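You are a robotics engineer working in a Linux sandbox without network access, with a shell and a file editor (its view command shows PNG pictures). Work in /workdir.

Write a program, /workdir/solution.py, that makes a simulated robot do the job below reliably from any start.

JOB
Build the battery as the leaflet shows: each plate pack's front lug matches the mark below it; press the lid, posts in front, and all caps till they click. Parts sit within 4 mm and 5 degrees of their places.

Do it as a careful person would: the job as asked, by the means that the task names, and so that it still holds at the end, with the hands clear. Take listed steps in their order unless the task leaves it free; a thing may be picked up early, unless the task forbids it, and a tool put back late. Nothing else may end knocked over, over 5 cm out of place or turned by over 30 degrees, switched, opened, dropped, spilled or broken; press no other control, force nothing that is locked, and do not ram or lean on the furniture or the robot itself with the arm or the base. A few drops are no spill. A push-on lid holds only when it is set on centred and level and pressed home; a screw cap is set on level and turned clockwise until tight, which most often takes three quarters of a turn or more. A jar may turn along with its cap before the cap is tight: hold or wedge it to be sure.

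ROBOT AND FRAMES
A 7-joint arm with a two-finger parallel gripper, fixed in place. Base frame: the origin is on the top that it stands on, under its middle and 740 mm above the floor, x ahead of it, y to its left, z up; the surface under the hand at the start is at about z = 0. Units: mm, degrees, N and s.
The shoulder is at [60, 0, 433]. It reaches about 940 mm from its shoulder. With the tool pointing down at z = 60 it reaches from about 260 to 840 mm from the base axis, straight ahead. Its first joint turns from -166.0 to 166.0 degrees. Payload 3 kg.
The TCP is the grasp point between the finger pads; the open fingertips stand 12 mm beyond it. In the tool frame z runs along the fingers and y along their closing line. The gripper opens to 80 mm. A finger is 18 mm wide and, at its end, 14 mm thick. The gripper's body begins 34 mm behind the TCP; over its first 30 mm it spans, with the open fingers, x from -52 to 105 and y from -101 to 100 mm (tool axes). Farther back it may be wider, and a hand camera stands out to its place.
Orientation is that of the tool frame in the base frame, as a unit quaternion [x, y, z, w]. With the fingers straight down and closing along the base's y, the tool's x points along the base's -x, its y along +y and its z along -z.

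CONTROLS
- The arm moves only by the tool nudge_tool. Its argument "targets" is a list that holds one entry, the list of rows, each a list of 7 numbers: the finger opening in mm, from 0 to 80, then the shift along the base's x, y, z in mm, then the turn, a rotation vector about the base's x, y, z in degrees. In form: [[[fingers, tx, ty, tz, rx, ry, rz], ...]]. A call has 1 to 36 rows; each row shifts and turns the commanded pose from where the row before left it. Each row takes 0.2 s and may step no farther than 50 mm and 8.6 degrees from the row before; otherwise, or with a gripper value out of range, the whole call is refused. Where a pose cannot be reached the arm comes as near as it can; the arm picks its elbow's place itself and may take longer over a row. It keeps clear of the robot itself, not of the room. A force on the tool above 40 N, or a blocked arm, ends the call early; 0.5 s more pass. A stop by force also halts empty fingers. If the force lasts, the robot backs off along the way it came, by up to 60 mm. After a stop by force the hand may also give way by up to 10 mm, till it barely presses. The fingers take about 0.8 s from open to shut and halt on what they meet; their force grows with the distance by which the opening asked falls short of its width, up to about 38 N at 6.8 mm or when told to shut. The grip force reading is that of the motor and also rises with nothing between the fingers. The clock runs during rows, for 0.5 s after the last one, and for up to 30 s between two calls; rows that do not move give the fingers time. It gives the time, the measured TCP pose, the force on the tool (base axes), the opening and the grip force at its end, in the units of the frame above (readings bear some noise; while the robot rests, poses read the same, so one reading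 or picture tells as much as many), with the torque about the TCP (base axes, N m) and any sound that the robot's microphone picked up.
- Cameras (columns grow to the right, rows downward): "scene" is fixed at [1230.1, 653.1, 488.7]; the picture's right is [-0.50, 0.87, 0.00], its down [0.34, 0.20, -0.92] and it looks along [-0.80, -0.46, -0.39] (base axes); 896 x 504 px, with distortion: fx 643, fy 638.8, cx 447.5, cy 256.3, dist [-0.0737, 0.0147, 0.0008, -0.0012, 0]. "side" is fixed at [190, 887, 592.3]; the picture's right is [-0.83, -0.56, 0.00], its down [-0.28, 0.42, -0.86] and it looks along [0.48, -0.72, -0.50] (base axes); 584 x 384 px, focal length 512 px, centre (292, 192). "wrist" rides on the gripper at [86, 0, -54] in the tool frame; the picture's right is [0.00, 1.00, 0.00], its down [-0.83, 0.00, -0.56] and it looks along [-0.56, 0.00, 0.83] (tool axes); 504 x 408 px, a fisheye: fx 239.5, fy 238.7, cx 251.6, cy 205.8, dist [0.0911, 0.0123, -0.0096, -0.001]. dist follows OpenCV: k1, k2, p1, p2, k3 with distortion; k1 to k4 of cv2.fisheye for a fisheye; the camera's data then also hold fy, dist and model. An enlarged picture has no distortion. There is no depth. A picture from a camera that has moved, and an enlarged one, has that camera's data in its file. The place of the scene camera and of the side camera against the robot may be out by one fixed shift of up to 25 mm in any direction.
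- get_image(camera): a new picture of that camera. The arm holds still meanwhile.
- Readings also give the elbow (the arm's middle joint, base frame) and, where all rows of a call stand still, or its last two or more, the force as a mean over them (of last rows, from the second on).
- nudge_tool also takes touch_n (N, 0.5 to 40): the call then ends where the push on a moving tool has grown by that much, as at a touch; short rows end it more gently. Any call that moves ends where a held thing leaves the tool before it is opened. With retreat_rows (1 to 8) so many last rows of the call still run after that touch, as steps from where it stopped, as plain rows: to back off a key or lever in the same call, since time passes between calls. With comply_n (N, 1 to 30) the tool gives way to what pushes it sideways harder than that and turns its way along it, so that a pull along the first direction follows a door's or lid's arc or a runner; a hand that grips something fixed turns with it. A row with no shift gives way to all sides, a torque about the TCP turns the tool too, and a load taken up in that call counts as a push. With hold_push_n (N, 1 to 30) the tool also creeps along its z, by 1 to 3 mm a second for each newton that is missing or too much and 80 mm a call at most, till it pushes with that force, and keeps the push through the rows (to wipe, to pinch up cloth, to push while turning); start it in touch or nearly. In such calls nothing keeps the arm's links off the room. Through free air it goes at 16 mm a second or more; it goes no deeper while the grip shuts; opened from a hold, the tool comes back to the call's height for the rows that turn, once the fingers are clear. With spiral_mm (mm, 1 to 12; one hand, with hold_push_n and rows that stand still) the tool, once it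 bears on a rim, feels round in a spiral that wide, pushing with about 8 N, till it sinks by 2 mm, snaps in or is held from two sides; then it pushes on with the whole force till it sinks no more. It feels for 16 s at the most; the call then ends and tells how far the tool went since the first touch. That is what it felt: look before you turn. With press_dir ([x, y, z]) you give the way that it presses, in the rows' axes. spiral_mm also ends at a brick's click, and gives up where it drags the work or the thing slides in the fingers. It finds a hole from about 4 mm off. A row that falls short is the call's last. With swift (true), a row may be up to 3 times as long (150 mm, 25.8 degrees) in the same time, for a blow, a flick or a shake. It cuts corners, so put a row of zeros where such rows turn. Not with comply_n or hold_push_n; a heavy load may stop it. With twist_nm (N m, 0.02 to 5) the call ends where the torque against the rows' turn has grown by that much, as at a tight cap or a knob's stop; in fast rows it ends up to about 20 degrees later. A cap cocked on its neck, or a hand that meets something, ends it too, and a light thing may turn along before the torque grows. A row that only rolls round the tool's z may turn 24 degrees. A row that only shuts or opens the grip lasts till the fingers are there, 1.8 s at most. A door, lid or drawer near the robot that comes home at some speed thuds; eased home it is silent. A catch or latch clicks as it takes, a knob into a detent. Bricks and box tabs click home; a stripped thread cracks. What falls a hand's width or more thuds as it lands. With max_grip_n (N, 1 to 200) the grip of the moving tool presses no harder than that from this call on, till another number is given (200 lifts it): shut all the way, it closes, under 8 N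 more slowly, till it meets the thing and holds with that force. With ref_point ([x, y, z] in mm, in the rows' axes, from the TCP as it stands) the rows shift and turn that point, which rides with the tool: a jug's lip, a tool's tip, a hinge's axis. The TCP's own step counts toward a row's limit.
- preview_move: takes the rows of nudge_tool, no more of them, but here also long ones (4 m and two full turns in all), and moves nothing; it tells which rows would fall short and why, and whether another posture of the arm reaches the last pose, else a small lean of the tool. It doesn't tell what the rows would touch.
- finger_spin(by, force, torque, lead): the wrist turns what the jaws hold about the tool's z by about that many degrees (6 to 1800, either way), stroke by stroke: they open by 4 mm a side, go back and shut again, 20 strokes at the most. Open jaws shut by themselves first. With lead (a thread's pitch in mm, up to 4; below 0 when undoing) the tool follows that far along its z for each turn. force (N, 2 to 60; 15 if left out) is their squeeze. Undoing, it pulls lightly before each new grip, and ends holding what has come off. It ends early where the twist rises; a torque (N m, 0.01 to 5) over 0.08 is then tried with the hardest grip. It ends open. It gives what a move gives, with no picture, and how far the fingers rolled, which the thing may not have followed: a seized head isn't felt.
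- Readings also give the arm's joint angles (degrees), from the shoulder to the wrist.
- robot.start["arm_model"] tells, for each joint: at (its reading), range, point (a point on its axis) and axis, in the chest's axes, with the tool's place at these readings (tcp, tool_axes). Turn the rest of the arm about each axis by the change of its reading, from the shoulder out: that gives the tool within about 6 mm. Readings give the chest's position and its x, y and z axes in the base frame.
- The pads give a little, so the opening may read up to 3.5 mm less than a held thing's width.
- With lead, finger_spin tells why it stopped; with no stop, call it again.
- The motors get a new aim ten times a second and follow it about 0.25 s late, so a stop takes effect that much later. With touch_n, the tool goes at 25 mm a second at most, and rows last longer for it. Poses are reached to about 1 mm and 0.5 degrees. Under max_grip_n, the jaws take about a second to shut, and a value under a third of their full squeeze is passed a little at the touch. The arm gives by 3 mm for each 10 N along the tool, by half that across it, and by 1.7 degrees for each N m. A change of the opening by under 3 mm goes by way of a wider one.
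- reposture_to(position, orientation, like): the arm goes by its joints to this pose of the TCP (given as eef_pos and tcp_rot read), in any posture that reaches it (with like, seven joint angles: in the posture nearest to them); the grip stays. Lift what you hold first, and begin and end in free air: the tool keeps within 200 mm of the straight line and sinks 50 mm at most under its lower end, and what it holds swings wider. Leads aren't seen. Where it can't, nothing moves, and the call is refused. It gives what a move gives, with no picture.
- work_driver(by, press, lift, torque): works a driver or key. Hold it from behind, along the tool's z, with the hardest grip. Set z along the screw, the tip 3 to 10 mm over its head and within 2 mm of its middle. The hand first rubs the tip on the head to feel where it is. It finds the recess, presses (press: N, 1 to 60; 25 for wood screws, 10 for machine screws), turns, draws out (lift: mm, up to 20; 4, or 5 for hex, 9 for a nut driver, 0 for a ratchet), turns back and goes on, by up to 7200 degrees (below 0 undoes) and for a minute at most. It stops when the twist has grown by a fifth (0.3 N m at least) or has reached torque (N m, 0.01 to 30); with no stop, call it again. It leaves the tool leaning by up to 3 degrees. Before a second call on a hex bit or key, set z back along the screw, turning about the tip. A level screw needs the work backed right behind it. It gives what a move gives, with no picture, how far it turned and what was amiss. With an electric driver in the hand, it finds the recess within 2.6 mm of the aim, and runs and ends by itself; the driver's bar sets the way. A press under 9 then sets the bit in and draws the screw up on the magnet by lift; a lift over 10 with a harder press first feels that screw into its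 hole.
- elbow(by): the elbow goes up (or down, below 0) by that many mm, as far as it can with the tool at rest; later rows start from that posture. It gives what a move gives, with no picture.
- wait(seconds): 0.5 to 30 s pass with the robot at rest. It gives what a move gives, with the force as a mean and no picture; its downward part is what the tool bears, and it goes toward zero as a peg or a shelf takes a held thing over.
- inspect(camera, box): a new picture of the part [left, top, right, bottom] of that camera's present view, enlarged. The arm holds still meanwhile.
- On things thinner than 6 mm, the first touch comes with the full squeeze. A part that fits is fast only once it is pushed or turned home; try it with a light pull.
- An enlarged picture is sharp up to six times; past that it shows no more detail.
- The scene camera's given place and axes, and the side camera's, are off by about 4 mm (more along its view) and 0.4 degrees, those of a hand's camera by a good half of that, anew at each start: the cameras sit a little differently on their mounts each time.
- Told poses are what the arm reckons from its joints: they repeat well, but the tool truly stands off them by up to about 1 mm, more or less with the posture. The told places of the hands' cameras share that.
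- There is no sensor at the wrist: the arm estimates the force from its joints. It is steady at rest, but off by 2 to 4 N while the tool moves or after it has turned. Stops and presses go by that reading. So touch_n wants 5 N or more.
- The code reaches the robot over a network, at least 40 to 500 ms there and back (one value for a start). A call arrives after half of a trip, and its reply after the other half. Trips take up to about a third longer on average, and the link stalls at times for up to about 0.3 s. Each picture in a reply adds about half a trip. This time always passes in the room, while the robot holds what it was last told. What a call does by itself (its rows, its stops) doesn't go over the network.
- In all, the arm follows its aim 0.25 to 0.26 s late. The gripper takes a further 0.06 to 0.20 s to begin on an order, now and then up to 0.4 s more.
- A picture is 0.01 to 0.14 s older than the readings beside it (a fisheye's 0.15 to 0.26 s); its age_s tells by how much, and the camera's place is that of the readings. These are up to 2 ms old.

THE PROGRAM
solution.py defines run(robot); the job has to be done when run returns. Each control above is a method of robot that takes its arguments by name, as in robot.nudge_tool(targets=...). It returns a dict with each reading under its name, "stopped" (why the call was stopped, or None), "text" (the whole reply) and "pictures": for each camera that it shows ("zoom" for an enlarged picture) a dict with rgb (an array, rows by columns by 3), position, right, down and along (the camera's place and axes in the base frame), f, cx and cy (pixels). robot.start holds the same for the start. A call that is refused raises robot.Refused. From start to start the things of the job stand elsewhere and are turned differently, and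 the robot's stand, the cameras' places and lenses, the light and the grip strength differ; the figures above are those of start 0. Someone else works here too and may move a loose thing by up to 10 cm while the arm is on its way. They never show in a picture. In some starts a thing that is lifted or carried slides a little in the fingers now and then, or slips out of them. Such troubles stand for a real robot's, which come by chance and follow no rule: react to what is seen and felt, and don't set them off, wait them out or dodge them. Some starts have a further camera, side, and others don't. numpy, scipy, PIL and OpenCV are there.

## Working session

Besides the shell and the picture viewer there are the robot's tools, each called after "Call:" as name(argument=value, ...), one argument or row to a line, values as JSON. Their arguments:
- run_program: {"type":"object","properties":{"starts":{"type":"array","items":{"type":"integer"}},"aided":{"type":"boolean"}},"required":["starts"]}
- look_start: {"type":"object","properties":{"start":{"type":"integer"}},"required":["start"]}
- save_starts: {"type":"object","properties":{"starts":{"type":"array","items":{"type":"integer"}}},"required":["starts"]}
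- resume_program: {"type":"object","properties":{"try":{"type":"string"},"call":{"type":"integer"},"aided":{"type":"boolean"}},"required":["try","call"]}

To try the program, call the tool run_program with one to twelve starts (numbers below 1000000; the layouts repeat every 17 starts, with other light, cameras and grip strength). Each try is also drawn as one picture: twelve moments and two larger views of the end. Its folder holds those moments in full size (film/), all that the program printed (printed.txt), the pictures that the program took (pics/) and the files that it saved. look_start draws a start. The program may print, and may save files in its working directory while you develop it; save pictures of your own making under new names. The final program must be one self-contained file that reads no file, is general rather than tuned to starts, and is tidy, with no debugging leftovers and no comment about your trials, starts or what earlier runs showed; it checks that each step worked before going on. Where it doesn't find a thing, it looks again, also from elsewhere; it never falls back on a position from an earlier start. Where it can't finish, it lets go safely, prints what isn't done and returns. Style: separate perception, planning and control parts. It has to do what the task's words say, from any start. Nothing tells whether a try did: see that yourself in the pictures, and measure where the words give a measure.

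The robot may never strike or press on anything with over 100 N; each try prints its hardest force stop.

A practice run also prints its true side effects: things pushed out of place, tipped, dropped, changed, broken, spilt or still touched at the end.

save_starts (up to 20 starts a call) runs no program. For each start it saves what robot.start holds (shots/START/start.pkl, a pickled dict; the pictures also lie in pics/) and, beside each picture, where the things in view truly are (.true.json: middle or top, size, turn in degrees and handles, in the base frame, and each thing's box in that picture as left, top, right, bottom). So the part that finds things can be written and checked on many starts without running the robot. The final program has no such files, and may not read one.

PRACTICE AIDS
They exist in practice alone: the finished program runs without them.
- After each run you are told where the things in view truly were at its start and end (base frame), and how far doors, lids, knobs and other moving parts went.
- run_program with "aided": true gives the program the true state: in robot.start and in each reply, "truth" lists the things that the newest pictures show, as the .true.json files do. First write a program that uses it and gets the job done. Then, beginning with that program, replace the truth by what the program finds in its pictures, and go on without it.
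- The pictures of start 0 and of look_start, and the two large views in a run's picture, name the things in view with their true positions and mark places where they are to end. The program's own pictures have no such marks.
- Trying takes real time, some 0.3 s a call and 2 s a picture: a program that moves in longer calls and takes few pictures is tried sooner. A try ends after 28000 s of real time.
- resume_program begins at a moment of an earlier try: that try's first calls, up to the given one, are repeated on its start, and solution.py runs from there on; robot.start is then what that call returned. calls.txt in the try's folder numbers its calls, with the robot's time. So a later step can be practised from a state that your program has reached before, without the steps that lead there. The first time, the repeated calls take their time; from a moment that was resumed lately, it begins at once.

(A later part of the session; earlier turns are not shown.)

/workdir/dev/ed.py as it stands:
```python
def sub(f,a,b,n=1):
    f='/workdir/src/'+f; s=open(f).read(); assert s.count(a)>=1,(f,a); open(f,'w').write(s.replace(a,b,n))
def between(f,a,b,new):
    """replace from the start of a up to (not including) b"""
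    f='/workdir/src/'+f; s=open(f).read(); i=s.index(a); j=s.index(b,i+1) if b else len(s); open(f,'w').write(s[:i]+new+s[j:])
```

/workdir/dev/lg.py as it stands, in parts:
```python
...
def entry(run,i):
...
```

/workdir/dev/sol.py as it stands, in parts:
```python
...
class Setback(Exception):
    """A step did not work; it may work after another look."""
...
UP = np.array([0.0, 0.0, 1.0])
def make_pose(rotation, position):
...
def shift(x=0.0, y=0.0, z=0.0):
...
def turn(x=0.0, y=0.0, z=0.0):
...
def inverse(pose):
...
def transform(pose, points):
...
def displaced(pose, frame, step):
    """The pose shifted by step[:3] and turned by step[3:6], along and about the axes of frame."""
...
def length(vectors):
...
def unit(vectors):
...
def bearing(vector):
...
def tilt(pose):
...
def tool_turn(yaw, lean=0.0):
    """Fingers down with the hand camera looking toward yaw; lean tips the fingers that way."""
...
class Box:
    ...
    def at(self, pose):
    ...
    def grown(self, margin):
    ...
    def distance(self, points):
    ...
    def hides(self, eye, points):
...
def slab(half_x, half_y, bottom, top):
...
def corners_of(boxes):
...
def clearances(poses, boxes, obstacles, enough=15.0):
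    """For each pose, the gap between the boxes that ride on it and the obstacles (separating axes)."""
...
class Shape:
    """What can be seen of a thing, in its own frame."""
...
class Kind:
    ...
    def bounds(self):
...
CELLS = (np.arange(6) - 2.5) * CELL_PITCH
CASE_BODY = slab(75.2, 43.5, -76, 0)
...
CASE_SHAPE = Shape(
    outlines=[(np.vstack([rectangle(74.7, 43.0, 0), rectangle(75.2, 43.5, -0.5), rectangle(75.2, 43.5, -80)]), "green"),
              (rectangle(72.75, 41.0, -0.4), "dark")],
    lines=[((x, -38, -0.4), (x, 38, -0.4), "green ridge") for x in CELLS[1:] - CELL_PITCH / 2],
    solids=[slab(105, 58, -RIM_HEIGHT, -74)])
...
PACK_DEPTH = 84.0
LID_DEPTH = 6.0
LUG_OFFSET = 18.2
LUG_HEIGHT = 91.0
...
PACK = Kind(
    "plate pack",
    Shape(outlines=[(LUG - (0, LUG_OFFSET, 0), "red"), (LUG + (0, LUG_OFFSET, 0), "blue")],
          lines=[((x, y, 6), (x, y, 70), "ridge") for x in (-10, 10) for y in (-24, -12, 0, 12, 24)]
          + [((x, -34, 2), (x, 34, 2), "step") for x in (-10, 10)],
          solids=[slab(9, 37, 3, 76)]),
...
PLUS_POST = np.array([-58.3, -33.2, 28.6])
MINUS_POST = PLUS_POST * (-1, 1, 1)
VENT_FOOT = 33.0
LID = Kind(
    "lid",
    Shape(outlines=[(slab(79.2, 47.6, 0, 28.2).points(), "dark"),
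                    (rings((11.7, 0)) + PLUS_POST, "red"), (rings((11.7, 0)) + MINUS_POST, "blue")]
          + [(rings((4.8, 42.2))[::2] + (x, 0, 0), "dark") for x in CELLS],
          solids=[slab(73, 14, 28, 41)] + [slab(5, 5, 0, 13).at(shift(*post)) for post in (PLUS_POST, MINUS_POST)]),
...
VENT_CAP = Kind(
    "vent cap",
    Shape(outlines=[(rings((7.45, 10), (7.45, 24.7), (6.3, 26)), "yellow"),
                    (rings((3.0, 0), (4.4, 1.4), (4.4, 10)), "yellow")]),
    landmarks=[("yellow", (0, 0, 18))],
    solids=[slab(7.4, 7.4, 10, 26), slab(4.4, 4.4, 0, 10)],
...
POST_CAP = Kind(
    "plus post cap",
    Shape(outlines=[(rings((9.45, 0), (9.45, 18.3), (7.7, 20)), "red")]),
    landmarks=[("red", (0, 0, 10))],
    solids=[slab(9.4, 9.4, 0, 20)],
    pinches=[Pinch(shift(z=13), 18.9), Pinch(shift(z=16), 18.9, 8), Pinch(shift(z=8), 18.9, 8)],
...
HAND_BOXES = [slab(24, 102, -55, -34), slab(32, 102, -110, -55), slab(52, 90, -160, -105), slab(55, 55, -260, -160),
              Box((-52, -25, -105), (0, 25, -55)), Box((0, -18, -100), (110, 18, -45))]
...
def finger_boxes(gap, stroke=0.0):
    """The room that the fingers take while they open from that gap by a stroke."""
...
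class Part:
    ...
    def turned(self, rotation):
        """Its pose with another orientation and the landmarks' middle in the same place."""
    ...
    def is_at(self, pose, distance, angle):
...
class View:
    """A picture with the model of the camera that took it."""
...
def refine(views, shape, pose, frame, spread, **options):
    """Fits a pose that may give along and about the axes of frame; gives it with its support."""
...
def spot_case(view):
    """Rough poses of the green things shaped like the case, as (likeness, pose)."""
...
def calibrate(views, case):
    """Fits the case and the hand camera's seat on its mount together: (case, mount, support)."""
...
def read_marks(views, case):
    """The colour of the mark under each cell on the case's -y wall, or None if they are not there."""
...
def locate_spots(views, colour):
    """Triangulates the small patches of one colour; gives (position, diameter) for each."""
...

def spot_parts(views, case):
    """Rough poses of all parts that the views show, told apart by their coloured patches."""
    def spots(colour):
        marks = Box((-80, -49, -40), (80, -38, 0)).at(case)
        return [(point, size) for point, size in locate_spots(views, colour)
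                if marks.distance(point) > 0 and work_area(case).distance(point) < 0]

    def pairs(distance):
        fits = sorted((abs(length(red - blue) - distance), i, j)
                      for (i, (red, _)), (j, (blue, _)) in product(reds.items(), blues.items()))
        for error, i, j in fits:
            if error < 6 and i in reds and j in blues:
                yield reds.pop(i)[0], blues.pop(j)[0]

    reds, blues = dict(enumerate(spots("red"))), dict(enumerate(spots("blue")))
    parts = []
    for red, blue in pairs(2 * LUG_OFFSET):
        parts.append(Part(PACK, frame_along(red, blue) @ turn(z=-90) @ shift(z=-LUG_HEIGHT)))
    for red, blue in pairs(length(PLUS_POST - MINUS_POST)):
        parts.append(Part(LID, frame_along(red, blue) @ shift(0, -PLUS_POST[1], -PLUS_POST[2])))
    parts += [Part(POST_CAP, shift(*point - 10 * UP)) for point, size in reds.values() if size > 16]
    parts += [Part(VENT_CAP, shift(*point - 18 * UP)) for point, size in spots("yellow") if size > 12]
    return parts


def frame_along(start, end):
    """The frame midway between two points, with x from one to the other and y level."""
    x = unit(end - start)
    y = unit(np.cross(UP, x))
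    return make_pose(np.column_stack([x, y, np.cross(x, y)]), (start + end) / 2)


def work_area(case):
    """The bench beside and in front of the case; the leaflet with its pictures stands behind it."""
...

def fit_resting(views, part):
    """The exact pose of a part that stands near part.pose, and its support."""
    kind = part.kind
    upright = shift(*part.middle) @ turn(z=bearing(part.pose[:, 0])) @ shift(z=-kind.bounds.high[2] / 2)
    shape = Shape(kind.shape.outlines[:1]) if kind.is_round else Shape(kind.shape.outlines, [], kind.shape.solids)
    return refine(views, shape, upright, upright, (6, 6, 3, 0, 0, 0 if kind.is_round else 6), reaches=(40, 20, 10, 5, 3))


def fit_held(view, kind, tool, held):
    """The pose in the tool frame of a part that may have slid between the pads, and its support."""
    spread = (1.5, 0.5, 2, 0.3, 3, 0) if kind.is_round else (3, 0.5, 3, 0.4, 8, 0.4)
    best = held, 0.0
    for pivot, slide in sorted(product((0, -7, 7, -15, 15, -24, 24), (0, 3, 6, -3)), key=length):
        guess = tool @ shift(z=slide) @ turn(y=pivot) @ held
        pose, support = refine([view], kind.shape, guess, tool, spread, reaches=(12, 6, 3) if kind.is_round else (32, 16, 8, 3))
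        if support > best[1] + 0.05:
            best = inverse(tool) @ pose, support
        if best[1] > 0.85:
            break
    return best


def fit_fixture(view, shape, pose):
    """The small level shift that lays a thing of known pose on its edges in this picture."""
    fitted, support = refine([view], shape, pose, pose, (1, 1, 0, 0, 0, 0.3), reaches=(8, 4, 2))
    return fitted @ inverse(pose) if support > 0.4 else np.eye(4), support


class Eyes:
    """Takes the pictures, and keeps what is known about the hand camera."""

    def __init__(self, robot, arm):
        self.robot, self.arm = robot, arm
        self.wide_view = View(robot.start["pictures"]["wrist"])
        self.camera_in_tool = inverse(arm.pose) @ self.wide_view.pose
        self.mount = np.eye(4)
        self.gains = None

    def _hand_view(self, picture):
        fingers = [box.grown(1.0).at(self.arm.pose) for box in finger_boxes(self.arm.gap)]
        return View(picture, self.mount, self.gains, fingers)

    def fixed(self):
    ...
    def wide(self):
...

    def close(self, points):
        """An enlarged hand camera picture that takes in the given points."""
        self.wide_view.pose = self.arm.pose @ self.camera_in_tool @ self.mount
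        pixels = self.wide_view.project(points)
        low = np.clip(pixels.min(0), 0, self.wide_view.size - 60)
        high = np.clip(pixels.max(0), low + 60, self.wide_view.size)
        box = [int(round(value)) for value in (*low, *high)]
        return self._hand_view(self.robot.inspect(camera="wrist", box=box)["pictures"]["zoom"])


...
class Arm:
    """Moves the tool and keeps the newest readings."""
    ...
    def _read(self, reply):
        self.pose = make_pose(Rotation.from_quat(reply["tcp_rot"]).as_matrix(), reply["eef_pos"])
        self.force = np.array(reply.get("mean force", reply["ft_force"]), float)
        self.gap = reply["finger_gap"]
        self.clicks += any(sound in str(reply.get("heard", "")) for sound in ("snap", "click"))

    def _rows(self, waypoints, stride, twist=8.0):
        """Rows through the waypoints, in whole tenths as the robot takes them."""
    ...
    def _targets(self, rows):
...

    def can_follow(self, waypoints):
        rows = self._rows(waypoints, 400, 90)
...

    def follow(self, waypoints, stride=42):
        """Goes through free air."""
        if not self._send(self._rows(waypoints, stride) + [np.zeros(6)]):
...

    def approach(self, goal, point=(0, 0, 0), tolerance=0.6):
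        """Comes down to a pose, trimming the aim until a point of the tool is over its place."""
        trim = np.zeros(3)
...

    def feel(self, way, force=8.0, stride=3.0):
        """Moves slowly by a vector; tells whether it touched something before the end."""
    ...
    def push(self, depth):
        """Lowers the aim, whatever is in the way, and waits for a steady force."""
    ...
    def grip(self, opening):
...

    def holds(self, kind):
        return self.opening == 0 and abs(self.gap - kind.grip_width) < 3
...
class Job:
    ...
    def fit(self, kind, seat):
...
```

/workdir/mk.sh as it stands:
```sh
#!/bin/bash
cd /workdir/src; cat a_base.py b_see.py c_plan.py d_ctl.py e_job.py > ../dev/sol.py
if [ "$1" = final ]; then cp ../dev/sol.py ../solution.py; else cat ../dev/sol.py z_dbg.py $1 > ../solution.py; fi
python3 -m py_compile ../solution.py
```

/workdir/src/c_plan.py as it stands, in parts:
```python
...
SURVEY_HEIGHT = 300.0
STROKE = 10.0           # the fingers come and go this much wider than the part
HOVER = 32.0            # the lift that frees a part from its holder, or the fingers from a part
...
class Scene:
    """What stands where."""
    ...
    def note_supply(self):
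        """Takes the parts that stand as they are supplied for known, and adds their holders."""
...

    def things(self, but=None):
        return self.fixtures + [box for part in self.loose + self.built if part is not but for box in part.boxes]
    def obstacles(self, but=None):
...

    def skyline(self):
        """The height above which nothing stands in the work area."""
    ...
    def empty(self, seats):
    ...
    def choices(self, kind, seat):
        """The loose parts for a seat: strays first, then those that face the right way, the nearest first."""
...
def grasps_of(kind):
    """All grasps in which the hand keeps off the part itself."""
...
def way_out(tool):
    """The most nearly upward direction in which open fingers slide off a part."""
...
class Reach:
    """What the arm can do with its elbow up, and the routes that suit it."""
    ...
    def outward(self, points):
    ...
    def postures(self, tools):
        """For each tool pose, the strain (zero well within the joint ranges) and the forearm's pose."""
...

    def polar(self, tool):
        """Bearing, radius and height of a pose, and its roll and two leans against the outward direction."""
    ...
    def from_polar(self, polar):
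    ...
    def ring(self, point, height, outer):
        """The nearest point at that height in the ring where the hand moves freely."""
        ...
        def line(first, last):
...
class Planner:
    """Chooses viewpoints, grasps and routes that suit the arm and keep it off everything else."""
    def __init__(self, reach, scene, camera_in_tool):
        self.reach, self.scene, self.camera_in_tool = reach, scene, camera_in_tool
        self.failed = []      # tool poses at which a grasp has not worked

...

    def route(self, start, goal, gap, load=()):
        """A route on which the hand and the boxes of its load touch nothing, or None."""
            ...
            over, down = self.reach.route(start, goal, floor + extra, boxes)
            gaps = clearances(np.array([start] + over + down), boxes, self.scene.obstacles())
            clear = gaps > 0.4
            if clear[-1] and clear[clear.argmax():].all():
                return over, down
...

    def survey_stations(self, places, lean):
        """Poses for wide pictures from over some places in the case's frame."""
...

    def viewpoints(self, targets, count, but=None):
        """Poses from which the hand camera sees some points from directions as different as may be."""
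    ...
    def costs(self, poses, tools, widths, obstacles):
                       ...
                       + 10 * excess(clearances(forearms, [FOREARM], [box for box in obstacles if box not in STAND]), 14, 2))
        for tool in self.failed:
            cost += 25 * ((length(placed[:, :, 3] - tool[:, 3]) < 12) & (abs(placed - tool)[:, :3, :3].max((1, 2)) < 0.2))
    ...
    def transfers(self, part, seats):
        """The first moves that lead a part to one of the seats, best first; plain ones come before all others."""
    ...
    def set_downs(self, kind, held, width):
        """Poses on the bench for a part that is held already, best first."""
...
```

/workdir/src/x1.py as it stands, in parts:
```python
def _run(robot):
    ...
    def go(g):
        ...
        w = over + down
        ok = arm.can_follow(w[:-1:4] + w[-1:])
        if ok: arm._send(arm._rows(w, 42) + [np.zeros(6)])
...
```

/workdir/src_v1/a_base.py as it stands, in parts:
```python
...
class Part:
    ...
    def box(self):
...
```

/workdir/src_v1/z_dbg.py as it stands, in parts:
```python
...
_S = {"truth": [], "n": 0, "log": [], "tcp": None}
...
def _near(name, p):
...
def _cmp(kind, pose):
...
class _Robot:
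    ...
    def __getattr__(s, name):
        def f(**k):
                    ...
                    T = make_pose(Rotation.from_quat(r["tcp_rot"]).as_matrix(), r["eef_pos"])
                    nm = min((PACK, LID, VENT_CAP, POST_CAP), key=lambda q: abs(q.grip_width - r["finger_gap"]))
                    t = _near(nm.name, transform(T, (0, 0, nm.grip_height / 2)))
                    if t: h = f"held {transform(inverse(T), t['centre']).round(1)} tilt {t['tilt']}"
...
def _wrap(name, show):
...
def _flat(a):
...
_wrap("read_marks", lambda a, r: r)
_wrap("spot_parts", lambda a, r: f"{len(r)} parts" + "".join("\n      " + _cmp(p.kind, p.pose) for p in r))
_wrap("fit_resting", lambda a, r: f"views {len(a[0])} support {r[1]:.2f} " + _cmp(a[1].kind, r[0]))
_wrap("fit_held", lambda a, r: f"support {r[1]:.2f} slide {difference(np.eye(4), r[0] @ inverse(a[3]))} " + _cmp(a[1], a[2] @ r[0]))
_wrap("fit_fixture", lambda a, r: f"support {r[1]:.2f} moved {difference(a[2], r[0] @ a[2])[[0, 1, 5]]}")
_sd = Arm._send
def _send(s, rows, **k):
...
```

```bash
cd /workdir/dev && cat > e2.py <<'E'
from ed import *
between('b_see.py','def spot_parts(views, case):','def frame_along','''def spot_parts(views, case, expected):
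    """Tells parts by their coloured patches: (expected ones that are in their places, rough poses of others)."""
    marks = Box((-80, -49, -40), (80, -38, 0)).at(case)
    spots = {colour: {index: (point, size) for index, (point, size) in enumerate(locate_spots(views, colour))
                      if marks.distance(point) > 0 and work_area(case).distance(point) < 0}
             for colour in ("red", "blue", "yellow")}
    in_place = []
    for part in expected:
        hits = [(colour, index) for colour, landmark in part.kind.landmarks for index, (point, _) in spots[colour].items()
                if length(point - transform(part.pose, landmark)) < 7]
        if len(dict(hits)) == len(part.kind.landmarks):
            in_place.append(part)
            for colour, index in hits:
                del spots[colour][index]
    reds, blues, yellows = spots.values()

    def pairs(distance):
        fits = sorted((abs(length(red - blue) - distance), i, j)
                      for (i, (red, _)), (j, (blue, _)) in product(reds.items(), blues.items()))
        for error, i, j in fits:
            if error < 6 and i in reds and j in blues:
                yield frame_along(reds.pop(i)[0], blues.pop(j)[0])

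    others = [(PACK, frame @ turn(z=-90) @ shift(z=-LUG_HEIGHT)) for frame in pairs(2 * LUG_OFFSET)]
    others += [(LID, frame @ shift(0, *-PLUS_POST[1:])) for frame in pairs(length(PLUS_POST - MINUS_POST))]
    others += [(POST_CAP, shift(*point - 10 * UP)) for point, size in reds.values() if size > 14]
    others += [(VENT_CAP, shift(*point - 18 * UP)) for point, size in yellows.values() if size > 11]
    return in_place, [Part(kind, pose, known=False) for kind, pose in others]


''')
between('b_see.py','def fit_resting(views, part):','def fit_fixture','''def fit_resting(views, part):
    """The exact pose of a part whose tilt is known, and its support in the newest view."""
    shape, frame = part.kind.shape, shift(*part.landmark)
    shape = Shape(shape.outlines, [], shape.solids)
    pose, _ = refine(views, shape, part.pose, frame, (6, 6, 3, 0, 0, 6), reaches=(40, 20, 10, 5, 3))
    return pose, refine(views[-1:], shape, pose, frame, (0.1, 0.1, 0, 0, 0, 0), reaches=(3,))[1]


def fit_fallen(views, part):
    """The pose of a part that may lie any way round its landmarks, and its support."""
    kind, frame = part.kind, shift(*part.landmark)
    if kind.is_round:
        ways = [turn(z=yaw) @ turn(y=slope) for slope, count in ((0, 1), (45, 6), (90, 12), (135, 6), (180, 1))
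                for yaw in np.arange(count) * 360 / count]
    else:
        red, blue = transform(part.pose, [point for _, point in kind.landmarks])
        ways = [turn(*angle * unit(blue - red)) @ part.pose for angle in range(0, 360, 10)]
    guesses = [pose for pose in map(part.turned, ways) if transform(pose, corners_of(kind.solids))[:, 2].min() > -14]
    fits = [refine(views, kind.shape, pose, frame, (4, 4, 4, 10, 10, 10), reaches=(20, 10, 5, 3)) for pose in guesses]
    pose, support = max(fits, key=lambda fit: fit[1], default=(part.pose, 0.0))
    if kind.is_round:
        pose = Part(kind, pose).turned(turn(z=bearing(pose[:, 2])) @ turn(y=tilt(pose)))
    return pose, support


def fit_held(view, tool, load, pads):
    """The pose in the tool frame of a part that may have slid about the middle of the pads, and its support."""
    kind, frame = load.kind, tool @ shift(*pads)
    spread = (1.5, 0.5, 2, 0.3, 3, 0.3) if kind.is_round else (3, 0.5, 3, 0.4, 8, 0.4)
    best = load.pose, 0.0
    for pivot, slide in sorted(product((0, -7, 7, -15, 15, -24, 24), (0, 3, 6, -3)), key=length):
        guess = shift(z=-slide) @ displaced(tool @ load.pose, frame, (0, 0, 0, 0, pivot, 0))
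        pose, support = refine([view], kind.shape, guess, frame, spread, reaches=(12, 6, 3) if kind.is_round else (32, 16, 8, 3))
        if support > best[1] + 0.05:
            best = inverse(tool) @ pose, support
        if best[1] > 0.85:
            break
    return best


''')
sub('b_see.py','''    def _hand_view(self, picture):
        fingers = [box.grown(1.0).at(self.arm.pose) for box in finger_boxes(self.arm.gap)]
        return View(picture, self.mount, self.gains, fingers)''','''    def _hand_view(self, picture, screens=()):
        fingers = [box.grown(1.0).at(self.arm.pose) for box in finger_boxes(self.arm.gap)]
        return View(picture, self.mount, self.gains, [*fingers, *screens])''')
sub('b_see.py','''    def close(self, points):
        """An enlarged hand camera picture that takes in the given points."""''','''    def close(self, points, screens=()):
        """An enlarged hand camera picture that takes in the points; screens are boxes that may hide them."""''')
sub('b_see.py','''["pictures"]["zoom"])''','''["pictures"]["zoom"], screens)''')
sub('b_see.py','''        box = [int(round(value)) for value in (*low, *high)]
''','''        box = [int(round(value)) for value in (*low, *high)]
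        screens = [screen for screen in screens if screen.grown(15).hides(self.wide_view.eye, points).any()]
''')
# control
sub('d_ctl.py','''        self.gap = reply["finger_gap"]
''','''        self.gap = reply["finger_gap"]
        self.joints = reply["joint angles"]
''')
between('d_ctl.py','    def approach(self','    def feel(','''    def raise_elbow(self):
        """Brings the elbow back over the arm when it has wandered to one side."""
        if abs(self.joints[1]) > 10 and abs(np.sin(np.radians(self.joints[2]))) > 0.2:
            self._read(self.robot.elbow(by=200))

    def approach(self, goal, way=UP, point=(0, 0, 0), tolerance=0.6):
        """Comes in to a pose from a direction, trimming the aim until a point of the tool is in line."""
        trim = np.zeros(3)
        for attempt in range(4):
            self.follow([shift(*trim + back * way) @ goal for back in (8, 3, 0)], stride=15)
            miss = transform(goal, point) - transform(self.pose, point)
            miss -= way * (miss @ way)
            if length(miss) < tolerance + 0.1 * attempt:
                break
            trim += 0.7 * miss

''')
between('d_ctl.py','    def holds(self',None,'''    def holds(self, width):
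        return self.opening == 0 and abs(self.gap + 0.5 - width) < 3


''')
E
python3 e2.py && cat > ../src/e_job.py <<'E'
# =============================================================================================
# The job
# =============================================================================================

PARTS_LIST = {PACK: 6, LID: 1, VENT_CAP: 6, POST_CAP: 1}
SPARE_MOVES = 14        # for each step of the leaflet, over one for each part


class Job:
    def __init__(self, robot):
        self.arm = Arm(robot)
        self.eyes = Eyes(robot, self.arm)
        self.reach = Reach(robot.start)
        self.scene = self.planner = self.marks = None
        self.load = self.grasp = None       # the part in the hand, in the tool frame, and how it was taken

    # ---- Moving ----

    def route(self, goal):
        arm = self.arm
        route = self.planner.route(arm.aim, goal, arm.gap, self.load.boxes if self.load else ())
        if route is None:
            raise Setback("there is no free way for the hand")
        return route

    def go(self, goal):
        over, down = self.route(goal)
        if len(down) > 1:
            self.arm.follow(over)
            self.arm.raise_elbow()
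            self.arm.follow(down, stride=32)
        else:
            self.arm.follow(over + down)
            self.arm.raise_elbow()

    def stand_to_look(self, tool):
        self.go(tool)
        if self.arm.opening != 80:
            self.arm.grip(80)

    # ---- Looking ----

    def find_case(self):
        arm, eyes, reach = self.arm, self.eyes, self.reach

        def fly(goal, floor):
            arm.follow(sum(reach.route(arm.aim, goal, floor, finger_boxes(80)), []))

        def station(target, yaw, height, setback):
            return shift(*reach.ring(transform(shift(*target) @ turn(z=yaw), (86 - setback, 0, 0)), height, 740)) @ tool_turn(yaw)

        guesses = [guess for view in eyes.fixed() + [eyes.wide()] for guess in spot_case(view)]
        for _, guess in sorted(guesses, key=lambda entry: -entry[0])[:2]:
            above = station(guess[:3, 3], bearing(reach.outward(guess[:3, 3])), SURVEY_HEIGHT, 110)
            fly(make_pose(arm.aim[:3, :3], above[:3, 3] + 30 * UP), SURVEY_HEIGHT + 18)
            fly(above, 0)
            likeness, case = max(spot_case(eyes.wide()), key=lambda entry: entry[0], default=(0, None))
            if likeness < 0.75:
                continue
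            stations = [station(case[:3, 3], bearing(case[:, 0]) + yaw, height, setback)
                        for yaw, height, setback in ((90, 195, 135), (-90, 195, 135), (0, 225, 86), (180, 225, 86))]
            stations = stations[:2] + [min(stations[2:], key=lambda tool: abs(reach.polar(tool)[3]))]
            views = [eyes.close(CASE_BODY.at(case).grown(10).points(40))]
            for tool in sorted(stations, key=lambda tool: reach.polar(tool)[3]):
                fly(tool, 0)
                views.append(eyes.close(slab(88, 56, -25, 0).at(case).points(40)))
            case, mount, support = calibrate(views, case)
            if support < 0.6:
                continue
            eyes.mount = eyes.mount @ mount
            for view in views:
                view.pose = view.pose @ mount
            for case in (case, case @ turn(z=180)):
                self.marks = read_marks(views, case)
                if self.marks:
                    self.scene = Scene(case)
                    self.planner = Planner(reach, self.scene, eyes.camera_in_tool)
                    return
        raise Setback("the case was not found")

    def survey(self):
        """Looks over the bench, from more and more places, until all loose parts are accounted for."""
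        scene, views = self.scene, []
        for stations in self.planner.search_rounds(self.arm.pose[:3, 3]):
            for tool in stations:
                self.stand_to_look(tool)
                views.append(self.eyes.wide())
            in_place, others = spot_parts(views, scene.case, scene.built + scene.loose)
            for part in scene.loose:
                part.known &= part in in_place
            scene.loose += others
            if not scene.supplied:
                scene.note_supply()
            self.study()
            kinds = [part.kind for part in scene.loose + scene.built]
            if all(kinds.count(kind) >= count for kind, count in PARTS_LIST.items()):
                return

    def close_views(self, targets, region, count, but=None):
        views = []
        for tool in self.planner.viewpoints(targets, count, but):
            self.stand_to_look(tool)
            views.append(self.eyes.close(region, self.scene.screens(but)))
        return views

    def study(self):
        """Finds out from close by how the doubtful parts lie, and forgets those that are not there."""
        scene = self.scene
        for part in [part for part in scene.loose if not part.known]:
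            targets = transform(part.pose, [point for _, point in part.kind.landmarks])
            radius = length(corners_of(part.boxes) - part.landmark).max()
            region = part.landmark + (radius + 10) * unit(slab(1, 1, -1, 1).points(0.9))
            part.pose, support = fit_fallen(self.close_views(targets, region, 3, part), part)
            is_double = any(other.known and length(other.landmark - part.landmark) < 10 for other in scene.loose + scene.built)
            part.known = support > 0.5 and not is_double
            if not part.known:
                scene.loose.remove(part)

    def inspect(self, seats):
        """Looks at the parts in these seats; any that is not there counts as loose again."""
        scene = self.scene
        parts = [part for part in scene.built if any(part.is_at(seat, 5, 10) for seat in seats)]
        region = corners_of([box.grown(8) for part in parts for box in part.boxes])
        views = self.close_views(np.array([part.landmark + 16 * UP for part in parts]), region, 2)
        for part in parts:
            for view in views:
                view.screens[4:] = scene.screens(part)
            pose, support = fit_resting(views, part)
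            if support < 0.3 or not part.is_at(pose, 3.5, 5):
                scene.built.remove(part)
                scene.loose.append(Part(part.kind, part.pose, known=False))

    # ---- Handling ----

    def peek_pose(self, kind, held, target, is_seat):
        """The tool pose in which a held part is looked at before it goes down."""
        back, aside, over = kind.peek if is_seat else (0, 0, 25)
        tool = target @ inverse(held)
        return shift(*(over + kind.entry * is_seat) * UP - back * unit(tool[:3, 0] * (1, 1, 0))
                     + aside * self.scene.case[:3, 1]) @ tool

    def choose(self, kind, seats):
        """The next part and its move, checked against the scene and by the robot's own preview."""
        for part in self.scene.choices(kind, seats[0]):
            for transfer in self.planner.transfers(part, seats):
                grasp = transfer.grasp
                take, load = transfer.source @ grasp.take, Part(kind, inverse(grasp.hold))
                lifted = shift(z=HOVER) @ take
                peek = self.peek_pose(kind, load.pose, transfer.target, transfer.rest is None)
                there = self.planner.route(self.arm.aim, shift(*HOVER * way_out(take)) @ take, grasp.width + STROKE)
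                onward = there and self.planner.route(lifted, peek, grasp.width, load.boxes, part)
                if onward and self.arm.can_follow([*there, [take, lifted], *onward, [transfer.target @ grasp.hold]]):
                    return part, transfer
        raise Setback(f"no {kind.name} is in sight and within reach")

    def pick(self, part, transfer):
        arm, kind, grasp = self.arm, part.kind, transfer.grasp
        part.pose = transfer.source
        take, views = part.pose @ grasp.take, []
        way = way_out(take)
        outline = np.vstack([corners for corners, _ in kind.shape.outlines])
        for is_near in (False, True):
            over, down = self.planner.route(arm.aim, shift(*HOVER * way) @ take, grasp.width + STROKE) or self.route(take)
            if is_near:
                arm.opening = grasp.width + STROKE
                arm.follow(down, stride=32)
            else:
                arm.follow(over)
                arm.raise_elbow()
            region = Box(outline.min(0), outline.max(0), part.pose).grown(8).points(40)
            views.append(self.eyes.close(region, self.scene.screens(part)))
            pose, support = fit_resting(views, part)
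            if support < 0.5:
                part.known = False
                raise Setback(f"the {kind.name} is not where it was")
            part.pose, take = pose, pose @ grasp.take
        arm.approach(shift(*16 * way) @ take, way, tolerance=0.8)
        self.planner.tried.append(take)
        part.known = False
        if arm.feel(way * (way @ (take - arm.pose)[:3, 3]), 10):
            if way @ (arm.pose - take)[:3, 3] > 2.5:
                raise Setback("the fingers met something")
            arm.follow([shift(*way) @ arm.aim])
        arm.grip(0)
        if not arm.holds(grasp.width):
            raise Setback(f"the fingers missed the {kind.name}")
        held = inverse(arm.pose) @ take @ inverse(grasp.hold)
        self.load, self.grasp = Part(kind, shift(y=-transform(held, grasp.point)[1]) @ held), grasp
        if arm.feel(HOVER * UP, 18, stride=5) and arm.holds(grasp.width):
            self.release()
            raise Setback(f"the {kind.name} is caught")
        self.scene.loose.remove(part)

    def check_hold(self):
        if not self.arm.holds(self.grasp.width):
            raise Setback(f"the {self.load.kind.name} slipped out")

    def look_at_load(self, also):
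        """Measures how the part sits in the fingers, in a picture that also takes in some points."""
        arm, load = self.arm, self.load
        self.check_hold()
        view = self.eyes.close(np.vstack([load.kind.bounds.grown(8).at(arm.pose @ load.pose).points(40), also]))
        load.pose, _ = fit_held(view, arm.pose, load, transform(inverse(self.grasp.hold), self.grasp.point))
        return view

    def lower(self, target, entry):
        """Lowers the held part until it touches; gives how far over the target it has stopped."""
        arm, held = self.arm, self.load.pose
        tool = target @ inverse(held)
        if clearances(tool[None], HAND_BOXES, self.scene.obstacles())[0] <= 0:
            raise Setback(f"the {self.load.kind.name} has turned too far in the fingers")
        arm.follow([shift(z=arm.aim[2, 3] - tool[2, 3]) @ tool], stride=15)
        arm.approach(shift(z=entry + 4) @ tool, point=held[:3, 3])
        free_force = arm.force[2]
        arm.feel(-(entry + 7) * UP)
        self.check_hold()
        return (arm.pose @ held)[2, 3] - target[2, 3], free_force

    def release(self):
        arm = self.arm
        self.load = None
        if arm.opening == 0:
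            arm.push(arm.aim[2, 3] - arm.pose[2, 3])
            arm.grip(min(arm.gap + STROKE, 80))
        arm.feel(25 * way_out(arm.pose), 20, stride=5)

    def insert(self, target):
        arm, kind, scene = self.arm, self.load.kind, self.scene
        lids = [part for part in scene.built if part.kind is LID]
        shape, pose = (LID.shape, lids[0].pose) if lids else (CASE_SHAPE, scene.case)
        self.go(self.peek_pose(kind, self.load.pose, target, True))
        for _ in range(3):
            view = self.look_at_load(slab(42, 48, kind.entry, kind.entry).at(target).points())
            view.screens += [part.kind.bounds.grown(1).at(part.pose) for part in scene.built if part.kind.is_round]
            view.screens.append(kind.bounds.grown(1).at(arm.pose @ self.load.pose))
            clicks = arm.clicks
            short, free_force = self.lower(fit_fixture(view, shape, pose)[0] @ target, kind.entry)
            if short < 4:
                for _ in range(10):
                    if not kind.clicks or arm.clicks > clicks or arm.force[2] - free_force > 28:
                        break
                    arm.push(2)
                if not kind.clicks or arm.clicks > clicks:
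                    scene.built.append(Part(kind, target))
                    self.release()
                    return
            peek = self.peek_pose(kind, self.load.pose, target, True)
            arm.follow([shift(z=peek[2, 3] - arm.pose[2, 3]) @ arm.pose, peek], stride=10)
        raise Setback(f"the {kind.name} does not go in")

    def set_down(self, target, rest):
        kind = self.load.kind
        self.go(self.peek_pose(kind, self.load.pose, target, False))
        self.look_at_load(target[:3, 3])
        if self.lower(target, 2)[0] > 5:
            raise Setback(f"something is under the {kind.name}")
        self.scene.loose.append(Part(kind, rest, known=False))
        self.release()

    def let_go(self):
        """Puts what is in the hand down on the bench, or failing that where it is, and frees the fingers."""
        arm = self.arm
        if self.load and arm.holds(self.grasp.width):
            for target in self.planner.set_downs(self.load.kind, self.load.pose, self.grasp.width):
                try:
                    self.check_hold()
                    return self.set_down(target, target)
                except Setback:
                    continue
            if arm.holds(self.grasp.width):
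                arm.feel(-arm.pose[2, 3] * UP)
        return self.release()

    # ---- The leaflet's steps ----

    def fill(self, kind, seats):
        """Brings a part into each of the seats, whatever is dropped or moved meanwhile."""
        scene, is_stale, trouble = self.scene, not self.scene.supplied, ""
        for _ in range(len(seats) + SPARE_MOVES):
            try:
                if is_stale:
                    self.survey()
                    is_stale = False
                self.study()
                scene.note_seated(kind, seats)
                if scene.empty(seats):
                    part, transfer = self.choose(kind, scene.empty(seats))
                    self.pick(part, transfer)
                    if transfer.rest is None:
                        self.insert(transfer.target)
                    else:
                        self.set_down(transfer.target, transfer.rest)
                if not scene.empty(seats):
                    self.inspect(seats)
                if not scene.empty(seats):
                    return
            except Setback as setback:
                print("setback:", setback)
                is_stale, trouble = True, setback
                self.let_go()
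        raise Setback(trouble)

    def steps(self):
        """The leaflet's steps as (name, kind of part, seats in the order in which they are best filled)."""
        case, lid = self.scene.case, self.scene.case @ shift(z=-LID_DEPTH)
        places = sorted(zip(CELLS, self.marks), key=lambda cell: length(self.reach.outward(transform(case, (cell[0], 0, 0)))))
        for colour, way in (("red", 0), ("blue", 180)):
            yield PACK, [case @ shift(x, 0, -PACK_DEPTH) @ turn(z=way) for x, mark in places if mark == colour]
        yield LID, [lid]
        yield VENT_CAP, [lid @ shift(x, 0, VENT_FOOT) for x, _ in places]
        yield POST_CAP, [lid @ shift(*PLUS_POST)]

    def missing(self):
        built = [part.kind for part in self.scene.built] if self.scene else []
        return [f"{count - built.count(kind)} x {kind.name}" for kind, count in PARTS_LIST.items() if built.count(kind) < count]


def run(robot):
    job = Job(robot)
    try:
        job.find_case()
        for kind, seats in job.steps():
            job.fill(kind, seats)
    except Setback as setback:
        print(f"Not done, because {setback}.  Still to fit: {', '.join(job.missing())}.")
E
cat > e3.py <<'E'
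from ed import *
sub('c_plan.py','''    def skyline(self):''','''    def screens(self, but=None):
        """The boxes that are sure to hide what is behind them."""
        boxes = [box for part in self.loose + self.built if part.known and part is not but for box in part.boxes]
        return [box.grown(-0.8) for box in self.fixtures + boxes]

    def skyline(self):''')
sub('c_plan.py','''    def things(self, but=None):''','''    def note_seated(self, kind, seats):
        """Counts parts that lie fully home in a seat as built."""
        for part in [part for part in self.loose if part.kind is kind]:
            for seat in self.empty(seats):
                if part.is_at(seat, 1.2 if kind.clicks else 4, 5):
                    self.loose.remove(part)
                    self.built.append(Part(kind, seat))

    def things(self, but=None):''')
sub('c_plan.py','def route(self, start, goal, gap, load=()):','def route(self, start, goal, gap, load=(), but=None):')
sub('c_plan.py','''            gaps = clearances(np.array([start] + over + down), boxes, self.scene.obstacles())
            clear = gaps > 0.4
''','''            clear = clearances(np.array([start] + over + down), boxes, self.scene.obstacles(but)) > 0.4
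''')
between('c_plan.py','    def survey_stations(','    def viewpoints(','''    def search_rounds(self, last_seen):
        """Rounds of poses for wide pictures: over the bench, round a point, then in between and farther out."""
        def stations(places, lean):
            points = [self.reach.ring(transform(self.scene.case, (x, y, 0)), SURVEY_HEIGHT, 690) for x, y in places]
            return [shift(*point) @ tool_turn(bearing(self.reach.outward(point)), lean) for point in points]

        yield stations(((-230, 70), (-230, -110), (0, -130), (230, -110), (230, 70), (0, 60)), -15)
        yield self.viewpoints(slab(50, 50, 30, 30).at(shift(*last_seen[:2])).points(40), 5)
        yield stations(((-120, 130), (-340, 0), (-120, -230), (120, -230), (340, -20), (300, 140), (120, 130)), -10)

''')
between('d_ctl.py','    def can_follow(','    def follow(','''    def can_follow(self, legs):
        """Asks the robot whether it can go along some lists of waypoints."""
        skip = sum(map(len, legs)) // 22 + 1
        rows = self._rows([waypoint for leg in legs for waypoint in leg[::-skip][::-1]], 400, 90)
        return len(rows) <= 36 and "short" not in self.robot.preview_move(targets=self._targets(rows))["text"]

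''')
sub('e_job.py','[take, lifted], *onward','[take], [lifted], *onward')
sub('x1.py','arm.can_follow(w[:-1:4] + w[-1:])','arm.can_follow([w])')
# debug wrapper
sub('z_dbg.py','''                    nm = min((PACK, LID, VENT_CAP, POST_CAP), key=lambda q: abs(q.grip_width - r["finger_gap"]))
                    t = _near(nm.name, transform(T, (0, 0, nm.grip_height / 2)))''','''                    L = _S.get("job") and _S["job"].load
                    t = L and _near(L.kind.name, transform(T, L.middle))''')
sub('z_dbg.py','''f"{len(r)} parts" + "".join("\\n      " + _cmp(p.kind, p.pose) for p in r))''','''f"{len(a[0])} views, {len(r[0])} of {len(a[2])} in place, {len(r[1])} others" + "".join("\\n      " + _cmp(p.kind, p.pose) for p in r[1]))
_wrap("fit_fallen", lambda a, r: f"support {r[1]:.2f} " + _cmp(a[1].kind, r[0]))''')
sub('z_dbg.py','''inverse(a[3]))} " + _cmp(a[1], a[2] @ r[0]))''','''inverse(a[2].pose))} " + _cmp(a[2].kind, a[1] @ r[0]))''')
sub('z_dbg.py','''_sd = Arm._send''','''_ji, _jc, _jn = Job.__init__, Job.choose, Job.insert
def _jinit(s, r): _ji(s, r); _S["job"] = s
def _jchoose(s, kind, seats):
    t0 = _tm.process_time(); sc = s.scene
    _S["log"].append(("choose", _pk.dumps(_flat([kind, list(seats), sc.case, sc.fixtures, sc.supplied, sc.loose, sc.built, s.arm.aim, s.planner.tried])), _S["truth"], _S["n"]))
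    print(f"choose[{len(_S['log']) - 1}]", end=" ")
    p, t = _jc(s, kind, seats); g = t.grasp
    print(f"CHOSE ({_tm.process_time() - t0:.1f}s) {kind.name} at {transform(inverse(sc.case), p.middle).round()[:2]} tilt {tilt(p.pose):.0f} w{g.width} p{g.point} cost {g.cost:.0f} take {s.reach.polar(t.source @ g.take).round()} {'seat' if t.rest is None else 'REST %.0f' % tilt(t.rest)} {s.reach.polar(t.target @ g.hold).round()}")
    return p, t
def _jinsert(s, t):
    k = s.load.kind; _jn(s, t); print("DONE", k.name)
Job.__init__, Job.choose, Job.insert = _jinit, _jchoose, _jinsert
_sd = Arm._send''')
sub('c_plan.py','self.failed = []      # tool poses at which a grasp has not worked','self.tried = []      # tool poses of earlier grasps: a second try is made another way')
sub('c_plan.py','for tool in self.failed:','for tool in self.tried:')
E
python3 e3.py; cd .. && ./mk.sh x1.py && cd dev && python3 -c "
from sol import *
import time
for k in (PACK,LID,VENT_CAP,POST_CAP):
    t=time.time(); g=grasps_of(k); print(k.name,len(g),sum(x.cost<20 for x in g),time.time()-t)
"
```

```text
plate pack 1310 88 0.31451940536499023
lid 720 112 0.7649834156036377
vent cap 576 46 0.050789594650268555
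plus post cap 576 46 0.046602487564086914
```

Call:
run_program(
  starts=[0],
  aided=true,
)

```text
start 0: the program ran to its end; ended at 57 s after 37 calls; force stops 0; side effects: none; picture: runs/013_start0/film.png
truly, at the start (base frame, mm): plate pack middle [835.0, 105.0, 57.0], turned 180.0 degrees; plate pack middle [785.0, 105.0, 57.0], turned 180.0 degrees; plate pack middle [735.0, 105.0, 57.0], turned 180.0 degrees; plate pack middle [385.0, 105.0, 57.0], turned 0.0 degrees; plate pack middle [335.0, 105.0, 57.0], turned 0.0 degrees; plate pack middle [285.0, 105.0, 57.0], turned 0.0 degrees; battery lid middle [665.0, 380.0, 22.0], turned 87.0 degrees; vent cap middle [335.0, 260.0, 21.0], turned 180.0 degrees; vent cap middle [295.0, 260.0, 21.0], turned 180.0 degrees; vent cap middle [255.0, 260.0, 21.0], turned 180.0 degrees; vent cap middle [335.0, 220.0, 21.0], turned 180.0 degrees; vent cap middle [295.0, 220.0, 21.0], turned 180.0 degrees; vent cap middle [255.0, 220.0, 21.0], turned 180.0 degrees; plus post cap middle [493.0, 359.0, 10.0], turned 172.0 degrees; battery case middle [560.0, 205.0, 52.0], turned 180.0 degrees; leaflet middle [471.0, -106.0, 133.0], turned 167.0 degrees
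truly, at the end (base frame, mm): plate pack middle [835.0, 105.0, 57.0], turned 180.0 degrees; plate pack middle [785.0, 105.0, 57.0], turned 180.0 degrees; plate pack middle [735.0, 105.0, 57.0], turned 180.0 degrees; plate pack middle [385.0, 105.0, 57.0], turned 0.0 degrees; plate pack middle [335.0, 105.0, 57.0], turned 0.0 degrees; plate pack middle [285.0, 105.0, 57.0], turned 0.0 degrees; battery lid middle [665.0, 380.0, 22.0], turned 87.0 degrees; vent cap middle [335.0, 260.0, 21.0], turned 180.0 degrees; vent cap middle [295.0, 260.0, 21.0], turned 180.0 degrees; vent cap middle [255.0, 260.0, 21.0], turned 180.0 degrees; vent cap middle [335.0, 220.0, 21.0], turned 180.0 degrees; vent cap middle [295.0, 220.0, 21.0], turned 180.0 degrees; vent cap middle [255.0, 220.0, 21.0], turned 180.0 degrees; plus post cap middle [493.0, 359.0, 10.0], turned 172.0 degrees; battery case middle [560.0, 205.0, 52.0], turned 180.0 degrees; leaflet middle [471.0, -106.0, 133.0], turned 167.0 degrees
```

```bash
cd /workdir && sed -E 's/ F\[[^]]*\] g[^ ]*//' runs/013_start0/printed.txt | cut -c1-175 | grep -v '^ *$' | head -60
```

```text
EXP 0 0 0 strain [0.] forearm [ 0.43  0.22 -0.88] wrist [407.47 258.22 406.96]
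  #2 t2.6 nudge n9 [485.7, 298.4, 200.0] q[31, 18, 3, 133, -2, 28, 1] e[209, 97, 706]   
  #3 t3.5 elbow n0 [485.7, 298.4, 200.1] q[31, 18, 3, 133, -2, 28, 1] e[209, 97, 706]   {'out of reach, approached as far as the arm can': 'row 1'}
    time: 3.5 eef_pos: [485.7, 298.4, 200.1] tcp_rot: [-0.301, 0.954, 0.0, -0.001] ft_force: [-1.1, -0.1, -0.7] mo [-0.2   0.2   0.1  -0.03  0.11  0.02]
EXP 0 0 45 strain [0.] forearm [ 0.59  0.41 -0.69] wrist [554.76 346.41 408.51]
  #5 t6.4 nudge n10 [485.7, 297.9, 199.7] q[32, 41, 3, 92, -1, 91, 1] e[286, 148, 616]   
  #6 t7.4 elbow n0 [486.0, 297.9, 200.2] q[32, 41, 3, 92, -1, 91, 1] e[286, 148, 616]   {'out of reach, approached as far as the arm can': 'row 1'}
    time: 7.4 eef_pos: [486.0, 297.9, 200.2] tcp_rot: [-0.279, 0.88, -0.114, -0.366] ft_force: [-3.5, -1.6, -0.8]  [ 0.1  -0.3   0.2   0.1   0.16  0.1 ]
EXP 0 32 32 strain [0.] forearm [ 0.61  0.25 -0.75] wrist [568.19 251.62 404.  ]
  #8 t9.8 nudge n8 [486.2, 298.2, 200.1] q[17, 36, 9, 103, 20, 79, -18] e[296, 89, 639]   
  #9 t10.7 elbow n0 [486.2, 298.2, 200.2] q[17, 36, 9, 103, 20, 79, -18] e[296, 89, 639]   {'out of reach, approached as far as the arm can': 'row 1'}
    time: 10.7 eef_pos: [486.2, 298.2, 200.2] tcp_rot: [-0.278, 0.88, 0.177, -0.343] ft_force: [-2.5, -1.1, -2.4]  [ 0.3   0.    0.2  -0.13  0.19  0.13]
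EXP 0 45 0 strain [0.] forearm [ 0.51  0.13 -0.85] wrist [499.92 192.31 397.92]
  #11 t13.2 nudge n8 [485.6, 298.0, 199.9] q[6, 26, 17, 124, 48, 52, -50] e[266, 48, 682]   
  #12 t14.1 elbow n0 [485.6, 298.0, 200.0] q[6, 26, 17, 124, 48, 52, -49] e[266, 48, 682]   {'out of reach, approached as far as the arm can': 'row 1'}
    time: 14.1 eef_pos: [485.6, 298.0, 200.0] tcp_rot: [-0.278, 0.881, 0.366, -0.114] ft_force: [-0.9, -0.6, -2.7] [-0.3  -0.2   0.    0.11 -0.12 -0.02]
EXP 0 32 -32 strain [inf] forearm [ 0.08  0.76 -0.65] wrist [419.46 212.13 396.87]
  #14 t16.5 nudge n8 [485.7, 297.9, 200.5] q[4, 20, 27, 136, 99, 25, -101] e[235, 50, 704]   
  #15 t17.5 elbow n0 [485.7, 297.9, 200.6] q[4, 20, 27, 136, 99, 25, -101] e[235, 50, 704]   {'out of reach, approached as far as the arm can': 'row 1'}
    time: 17.5 eef_pos: [485.7, 297.9, 200.6] tcp_rot: [-0.278, 0.88, 0.341, 0.179] ft_force: [1.2, -1.5, -3.0] mo [-0.2  -0.3   0.6   0.04 -0.18  0.01]
EXP 0 0 -20 strain [0.] forearm [ 0.3   0.19 -0.93] wrist [344.11 273.51 372.84]
  #17 t19.9 nudge n8 [486.0, 298.1, 200.6] q[51, 19, -8, 141, 45, 0, -37] e[182, 133, 705]   
  #18 t20.9 elbow n0 [485.9, 298.1, 200.3] q[51, 19, -8, 141, 45, 0, -37] e[182, 133, 705]   {'out of reach, approached as far as the arm can': 'row 1'}
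    time: 20.9 eef_pos: [485.9, 298.1, 200.3] tcp_rot: [-0.296, 0.939, 0.053, 0.165] ft_force: [0.5, -0.3, -1.8] m [ 0.   -0.1   0.3   0.08  0.05  0.  ]
EXP 0 0 0 strain [0.] forearm [ 0.43  0.22 -0.88] wrist [407.47 258.22 406.96]
  #20 t22.9 nudge n6 [486.5, 298.1, 200.5] q[68, 21, -31, 132, 22, 30, -16] e[166, 154, 699]   
  #21 t24.2 elbow n0 [486.4, 298.2, 200.0] q[54, 19, -17, 133, 12, 28, -8] e[186, 129, 705]   {'out of reach, approached as far as the arm can': 'row 1'}
    time: 24.2 eef_pos: [486.4, 298.2, 200.0] tcp_rot: [-0.3, 0.954, 0.001, 0.002] ft_force: [-2.1, 0.1, -1.9] mom [ 0.5   0.    0.    0.21 -0.15 -0.09]
EXP 90 -45 0 strain [2.25] forearm [ 0.38  0.34 -0.86] wrist [385.67 346.81 395.36]
  #23 t28.6 nudge n18 [486.2, 298.1, 200.5] q[70, 27, -24, 125, -44, 50, -42] e[164, 187, 679]   
  #24 t29.6 elbow n0 [486.2, 298.2, 200.5] q[70, 27, -24, 125, -44, 50, -42] e[164, 187, 679]   {'out of reach, approached as far as the arm can': 'row 1'}
    time: 29.6 eef_pos: [486.2, 298.2, 200.5] tcp_rot: [0.82, -0.427, 0.338, 0.178] ft_force: [-4.9, -0.4, -2.1] m [ 0.3   0.    0.5  -0.02  0.19 -0.08]
EXP 180 0 45 strain [4.5] forearm [ 0.59  0.41 -0.69] wrist [554.76 346.41 408.51]
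  #26 t34.2 nudge n19 [485.5, 298.6, 199.4] q[32, 41, 2, 92, -1, 91, -178] e[286, 150, 614]   
  #27 t35.2 elbow n0 [485.6, 298.5, 199.6] q[32, 41, 2, 92, -1, 91, -178] e[286, 150, 614]   {'out of reach, approached as far as the arm can': 'row 1'}
    time: 35.2 eef_pos: [485.6, 298.5, 199.6] tcp_rot: [0.881, 0.277, -0.367, 0.115] ft_force: [-1.7, -0.6, -3.0]  [-0.3   0.3  -0.4  -0.09  0.21 -0.09]
EXP -90 -45 0 strain [inf] forearm [0. 0. 0.] wrist [379.3  476.98 285.08]
  #29 t43.2 nudge n36 [485.4, 298.0, 215.9] q[97, 36, -53, 125, -11, 45, 77] e[95, 235, 656]   
  #30 t45.3 nudge n7 [485.9, 298.1, 200.5] q[110, 52, -62, 128, 3, 39, 104] e[35, 280, 597]   
  #31 t46.5 elbow n0 [485.8, 297.9, 200.3] q[102, 42, -56, 127, -13, 39, 116] e[72, 258, 632]   {'out of reach, approached as far as the arm can': 'row 1'}
    time: 46.5 eef_pos: [485.8, 297.9, 200.3] tcp_rot: [0.426, 0.82, -0.177, 0.339] ft_force: [0.2, 1.5, 1.1] mome [-0.1  -0.3   0.3  -0.01  0.1   0.03]
EXP -90 45 0 strain [2.25] forearm [ 0.51  0.13 -0.85] wrist [499.92 192.31 397.92]
  #33 t50.6 nudge n16 [486.1, 298.2, 200.4] q[42, 26, -20, 123, 62, 64, 32] e[236, 122, 680]   
  #34 t51.5 elbow n0 [485.9, 298.2, 200.3] q[42, 26, -20, 123, 62, 64, 32] e[236, 122, 680]   {'out of reach, approached as far as the arm can': 'row 1'}
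    time: 51.5 eef_pos: [485.9, 298.2, 200.3] tcp_rot: [0.426, 0.82, 0.176, -0.339] ft_force: [-0.3, -2.2, 0.2] mo [ 0.    0.    0.3  -0.06 -0.08  0.08]
EXP 0 0 0 strain [0.] forearm [ 0.43  0.22 -0.88] wrist [407.47 258.22 406.96]
  #36 t56.0 nudge n18 [485.9, 298.4, 200.1] q[60, 20, -24, 133, 17, 29, -12] e[178, 141, 703]   
  #37 t56.9 elbow n0 [485.9, 298.3, 200.1] q[60, 20, -24, 133, 17, 29, -12] e[178, 141, 703]   {'out of reach, approached as far as the arm can': 'row 1'}
    time: 56.9 eef_pos: [485.9, 298.3, 200.1] tcp_rot: [-0.301, 0.954, 0.002, 0.002] ft_force: [-1.4, 0.6, -1.7] m [ 0.    0.1   0.1   0.27 -0.16  0.06]
real 30 cpu 1
```

```bash
cd /workdir/dev && cat > e4.py <<'E'
from ed import *
between('d_ctl.py','    def raise_elbow(','    def approach(','''    def reposture(self, joints):
        """Takes the posture nearest to some joint angles, with the tool where it is."""
        reply = self.robot.reposture_to(position=self.aim[:3, 3].tolist(), like=[*map(float, joints)],
                                        orientation=Rotation.from_matrix(self.aim[:3, :3]).as_quat().tolist())
        self._read(reply)
        if reply["stopped"]:
            self.aim = self.pose

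''')
sub('c_plan.py','''    def polar(self, tool):''','''    def easy_joints(self, tool, joints):
        """Rough joint angles for a pose with the elbow over the arm, from those of another posture."""
        forearm = self.postures(tool[None])[1][0]
        last = 135 - (bearing(tool[:, 1::-1].T @ forearm[:, 1] * (1, -1)) + 135) % 360
        return [bearing(self.outward(forearm[:, 3])), joints[1], 0, joints[3], -last - self.polar(tool)[3], joints[5], last]

    def polar(self, tool):''')
sub('e_job.py','''    def go(self, goal):''','''    def raise_elbow(self):
        """Brings the elbow back over the arm when it has wandered to one side."""
        arm = self.arm
        if abs(arm.joints[2]) > 14 and np.isfinite(self.reach.postures(arm.aim[None])[0][0]):
            arm.reposture(self.reach.easy_joints(arm.aim, arm.joints))

    def go(self, goal):''')
sub('e_job.py','self.arm.raise_elbow()','self.raise_elbow()',5)
sub('e_job.py',' arm.raise_elbow()',' self.raise_elbow()',5)
E
python3 e4.py; cd .. && ./mk.sh && cd dev && python3 -c "
from lg import *
import pickle
R=Reach(pickle.load(open('/workdir/shots/0/start.pkl','rb')))
for roll, lx, ly in ((0,0,0),(0,32,32),(0,45,0),(90,-45,0),(180,0,45),(-90,45,0),(100,0,0)):
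    print(roll,lx,ly,np.round(R.easy_joints(R.from_polar((35,520,200,roll,lx,ly)),[0]*7)))
"
```

```text
0 0 0 [37.  0.  0.  0.  8.  0. -8.]
0 32 32 [ 26.   0.   0.   0.  24.   0. -24.]
0 45 0 [ 24.   0.   0.   0.  56.   0. -56.]
90 -45 0 [ 47.   0.   0.   0. -52.   0. -38.]
180 0 45 [  35.    0.    0.    0.    0.    0. -180.]
-90 45 0 [24.  0.  0.  0. 56.  0. 34.]
100 0 0 [  37.    0.    0.    0.    8.    0. -108.]
```

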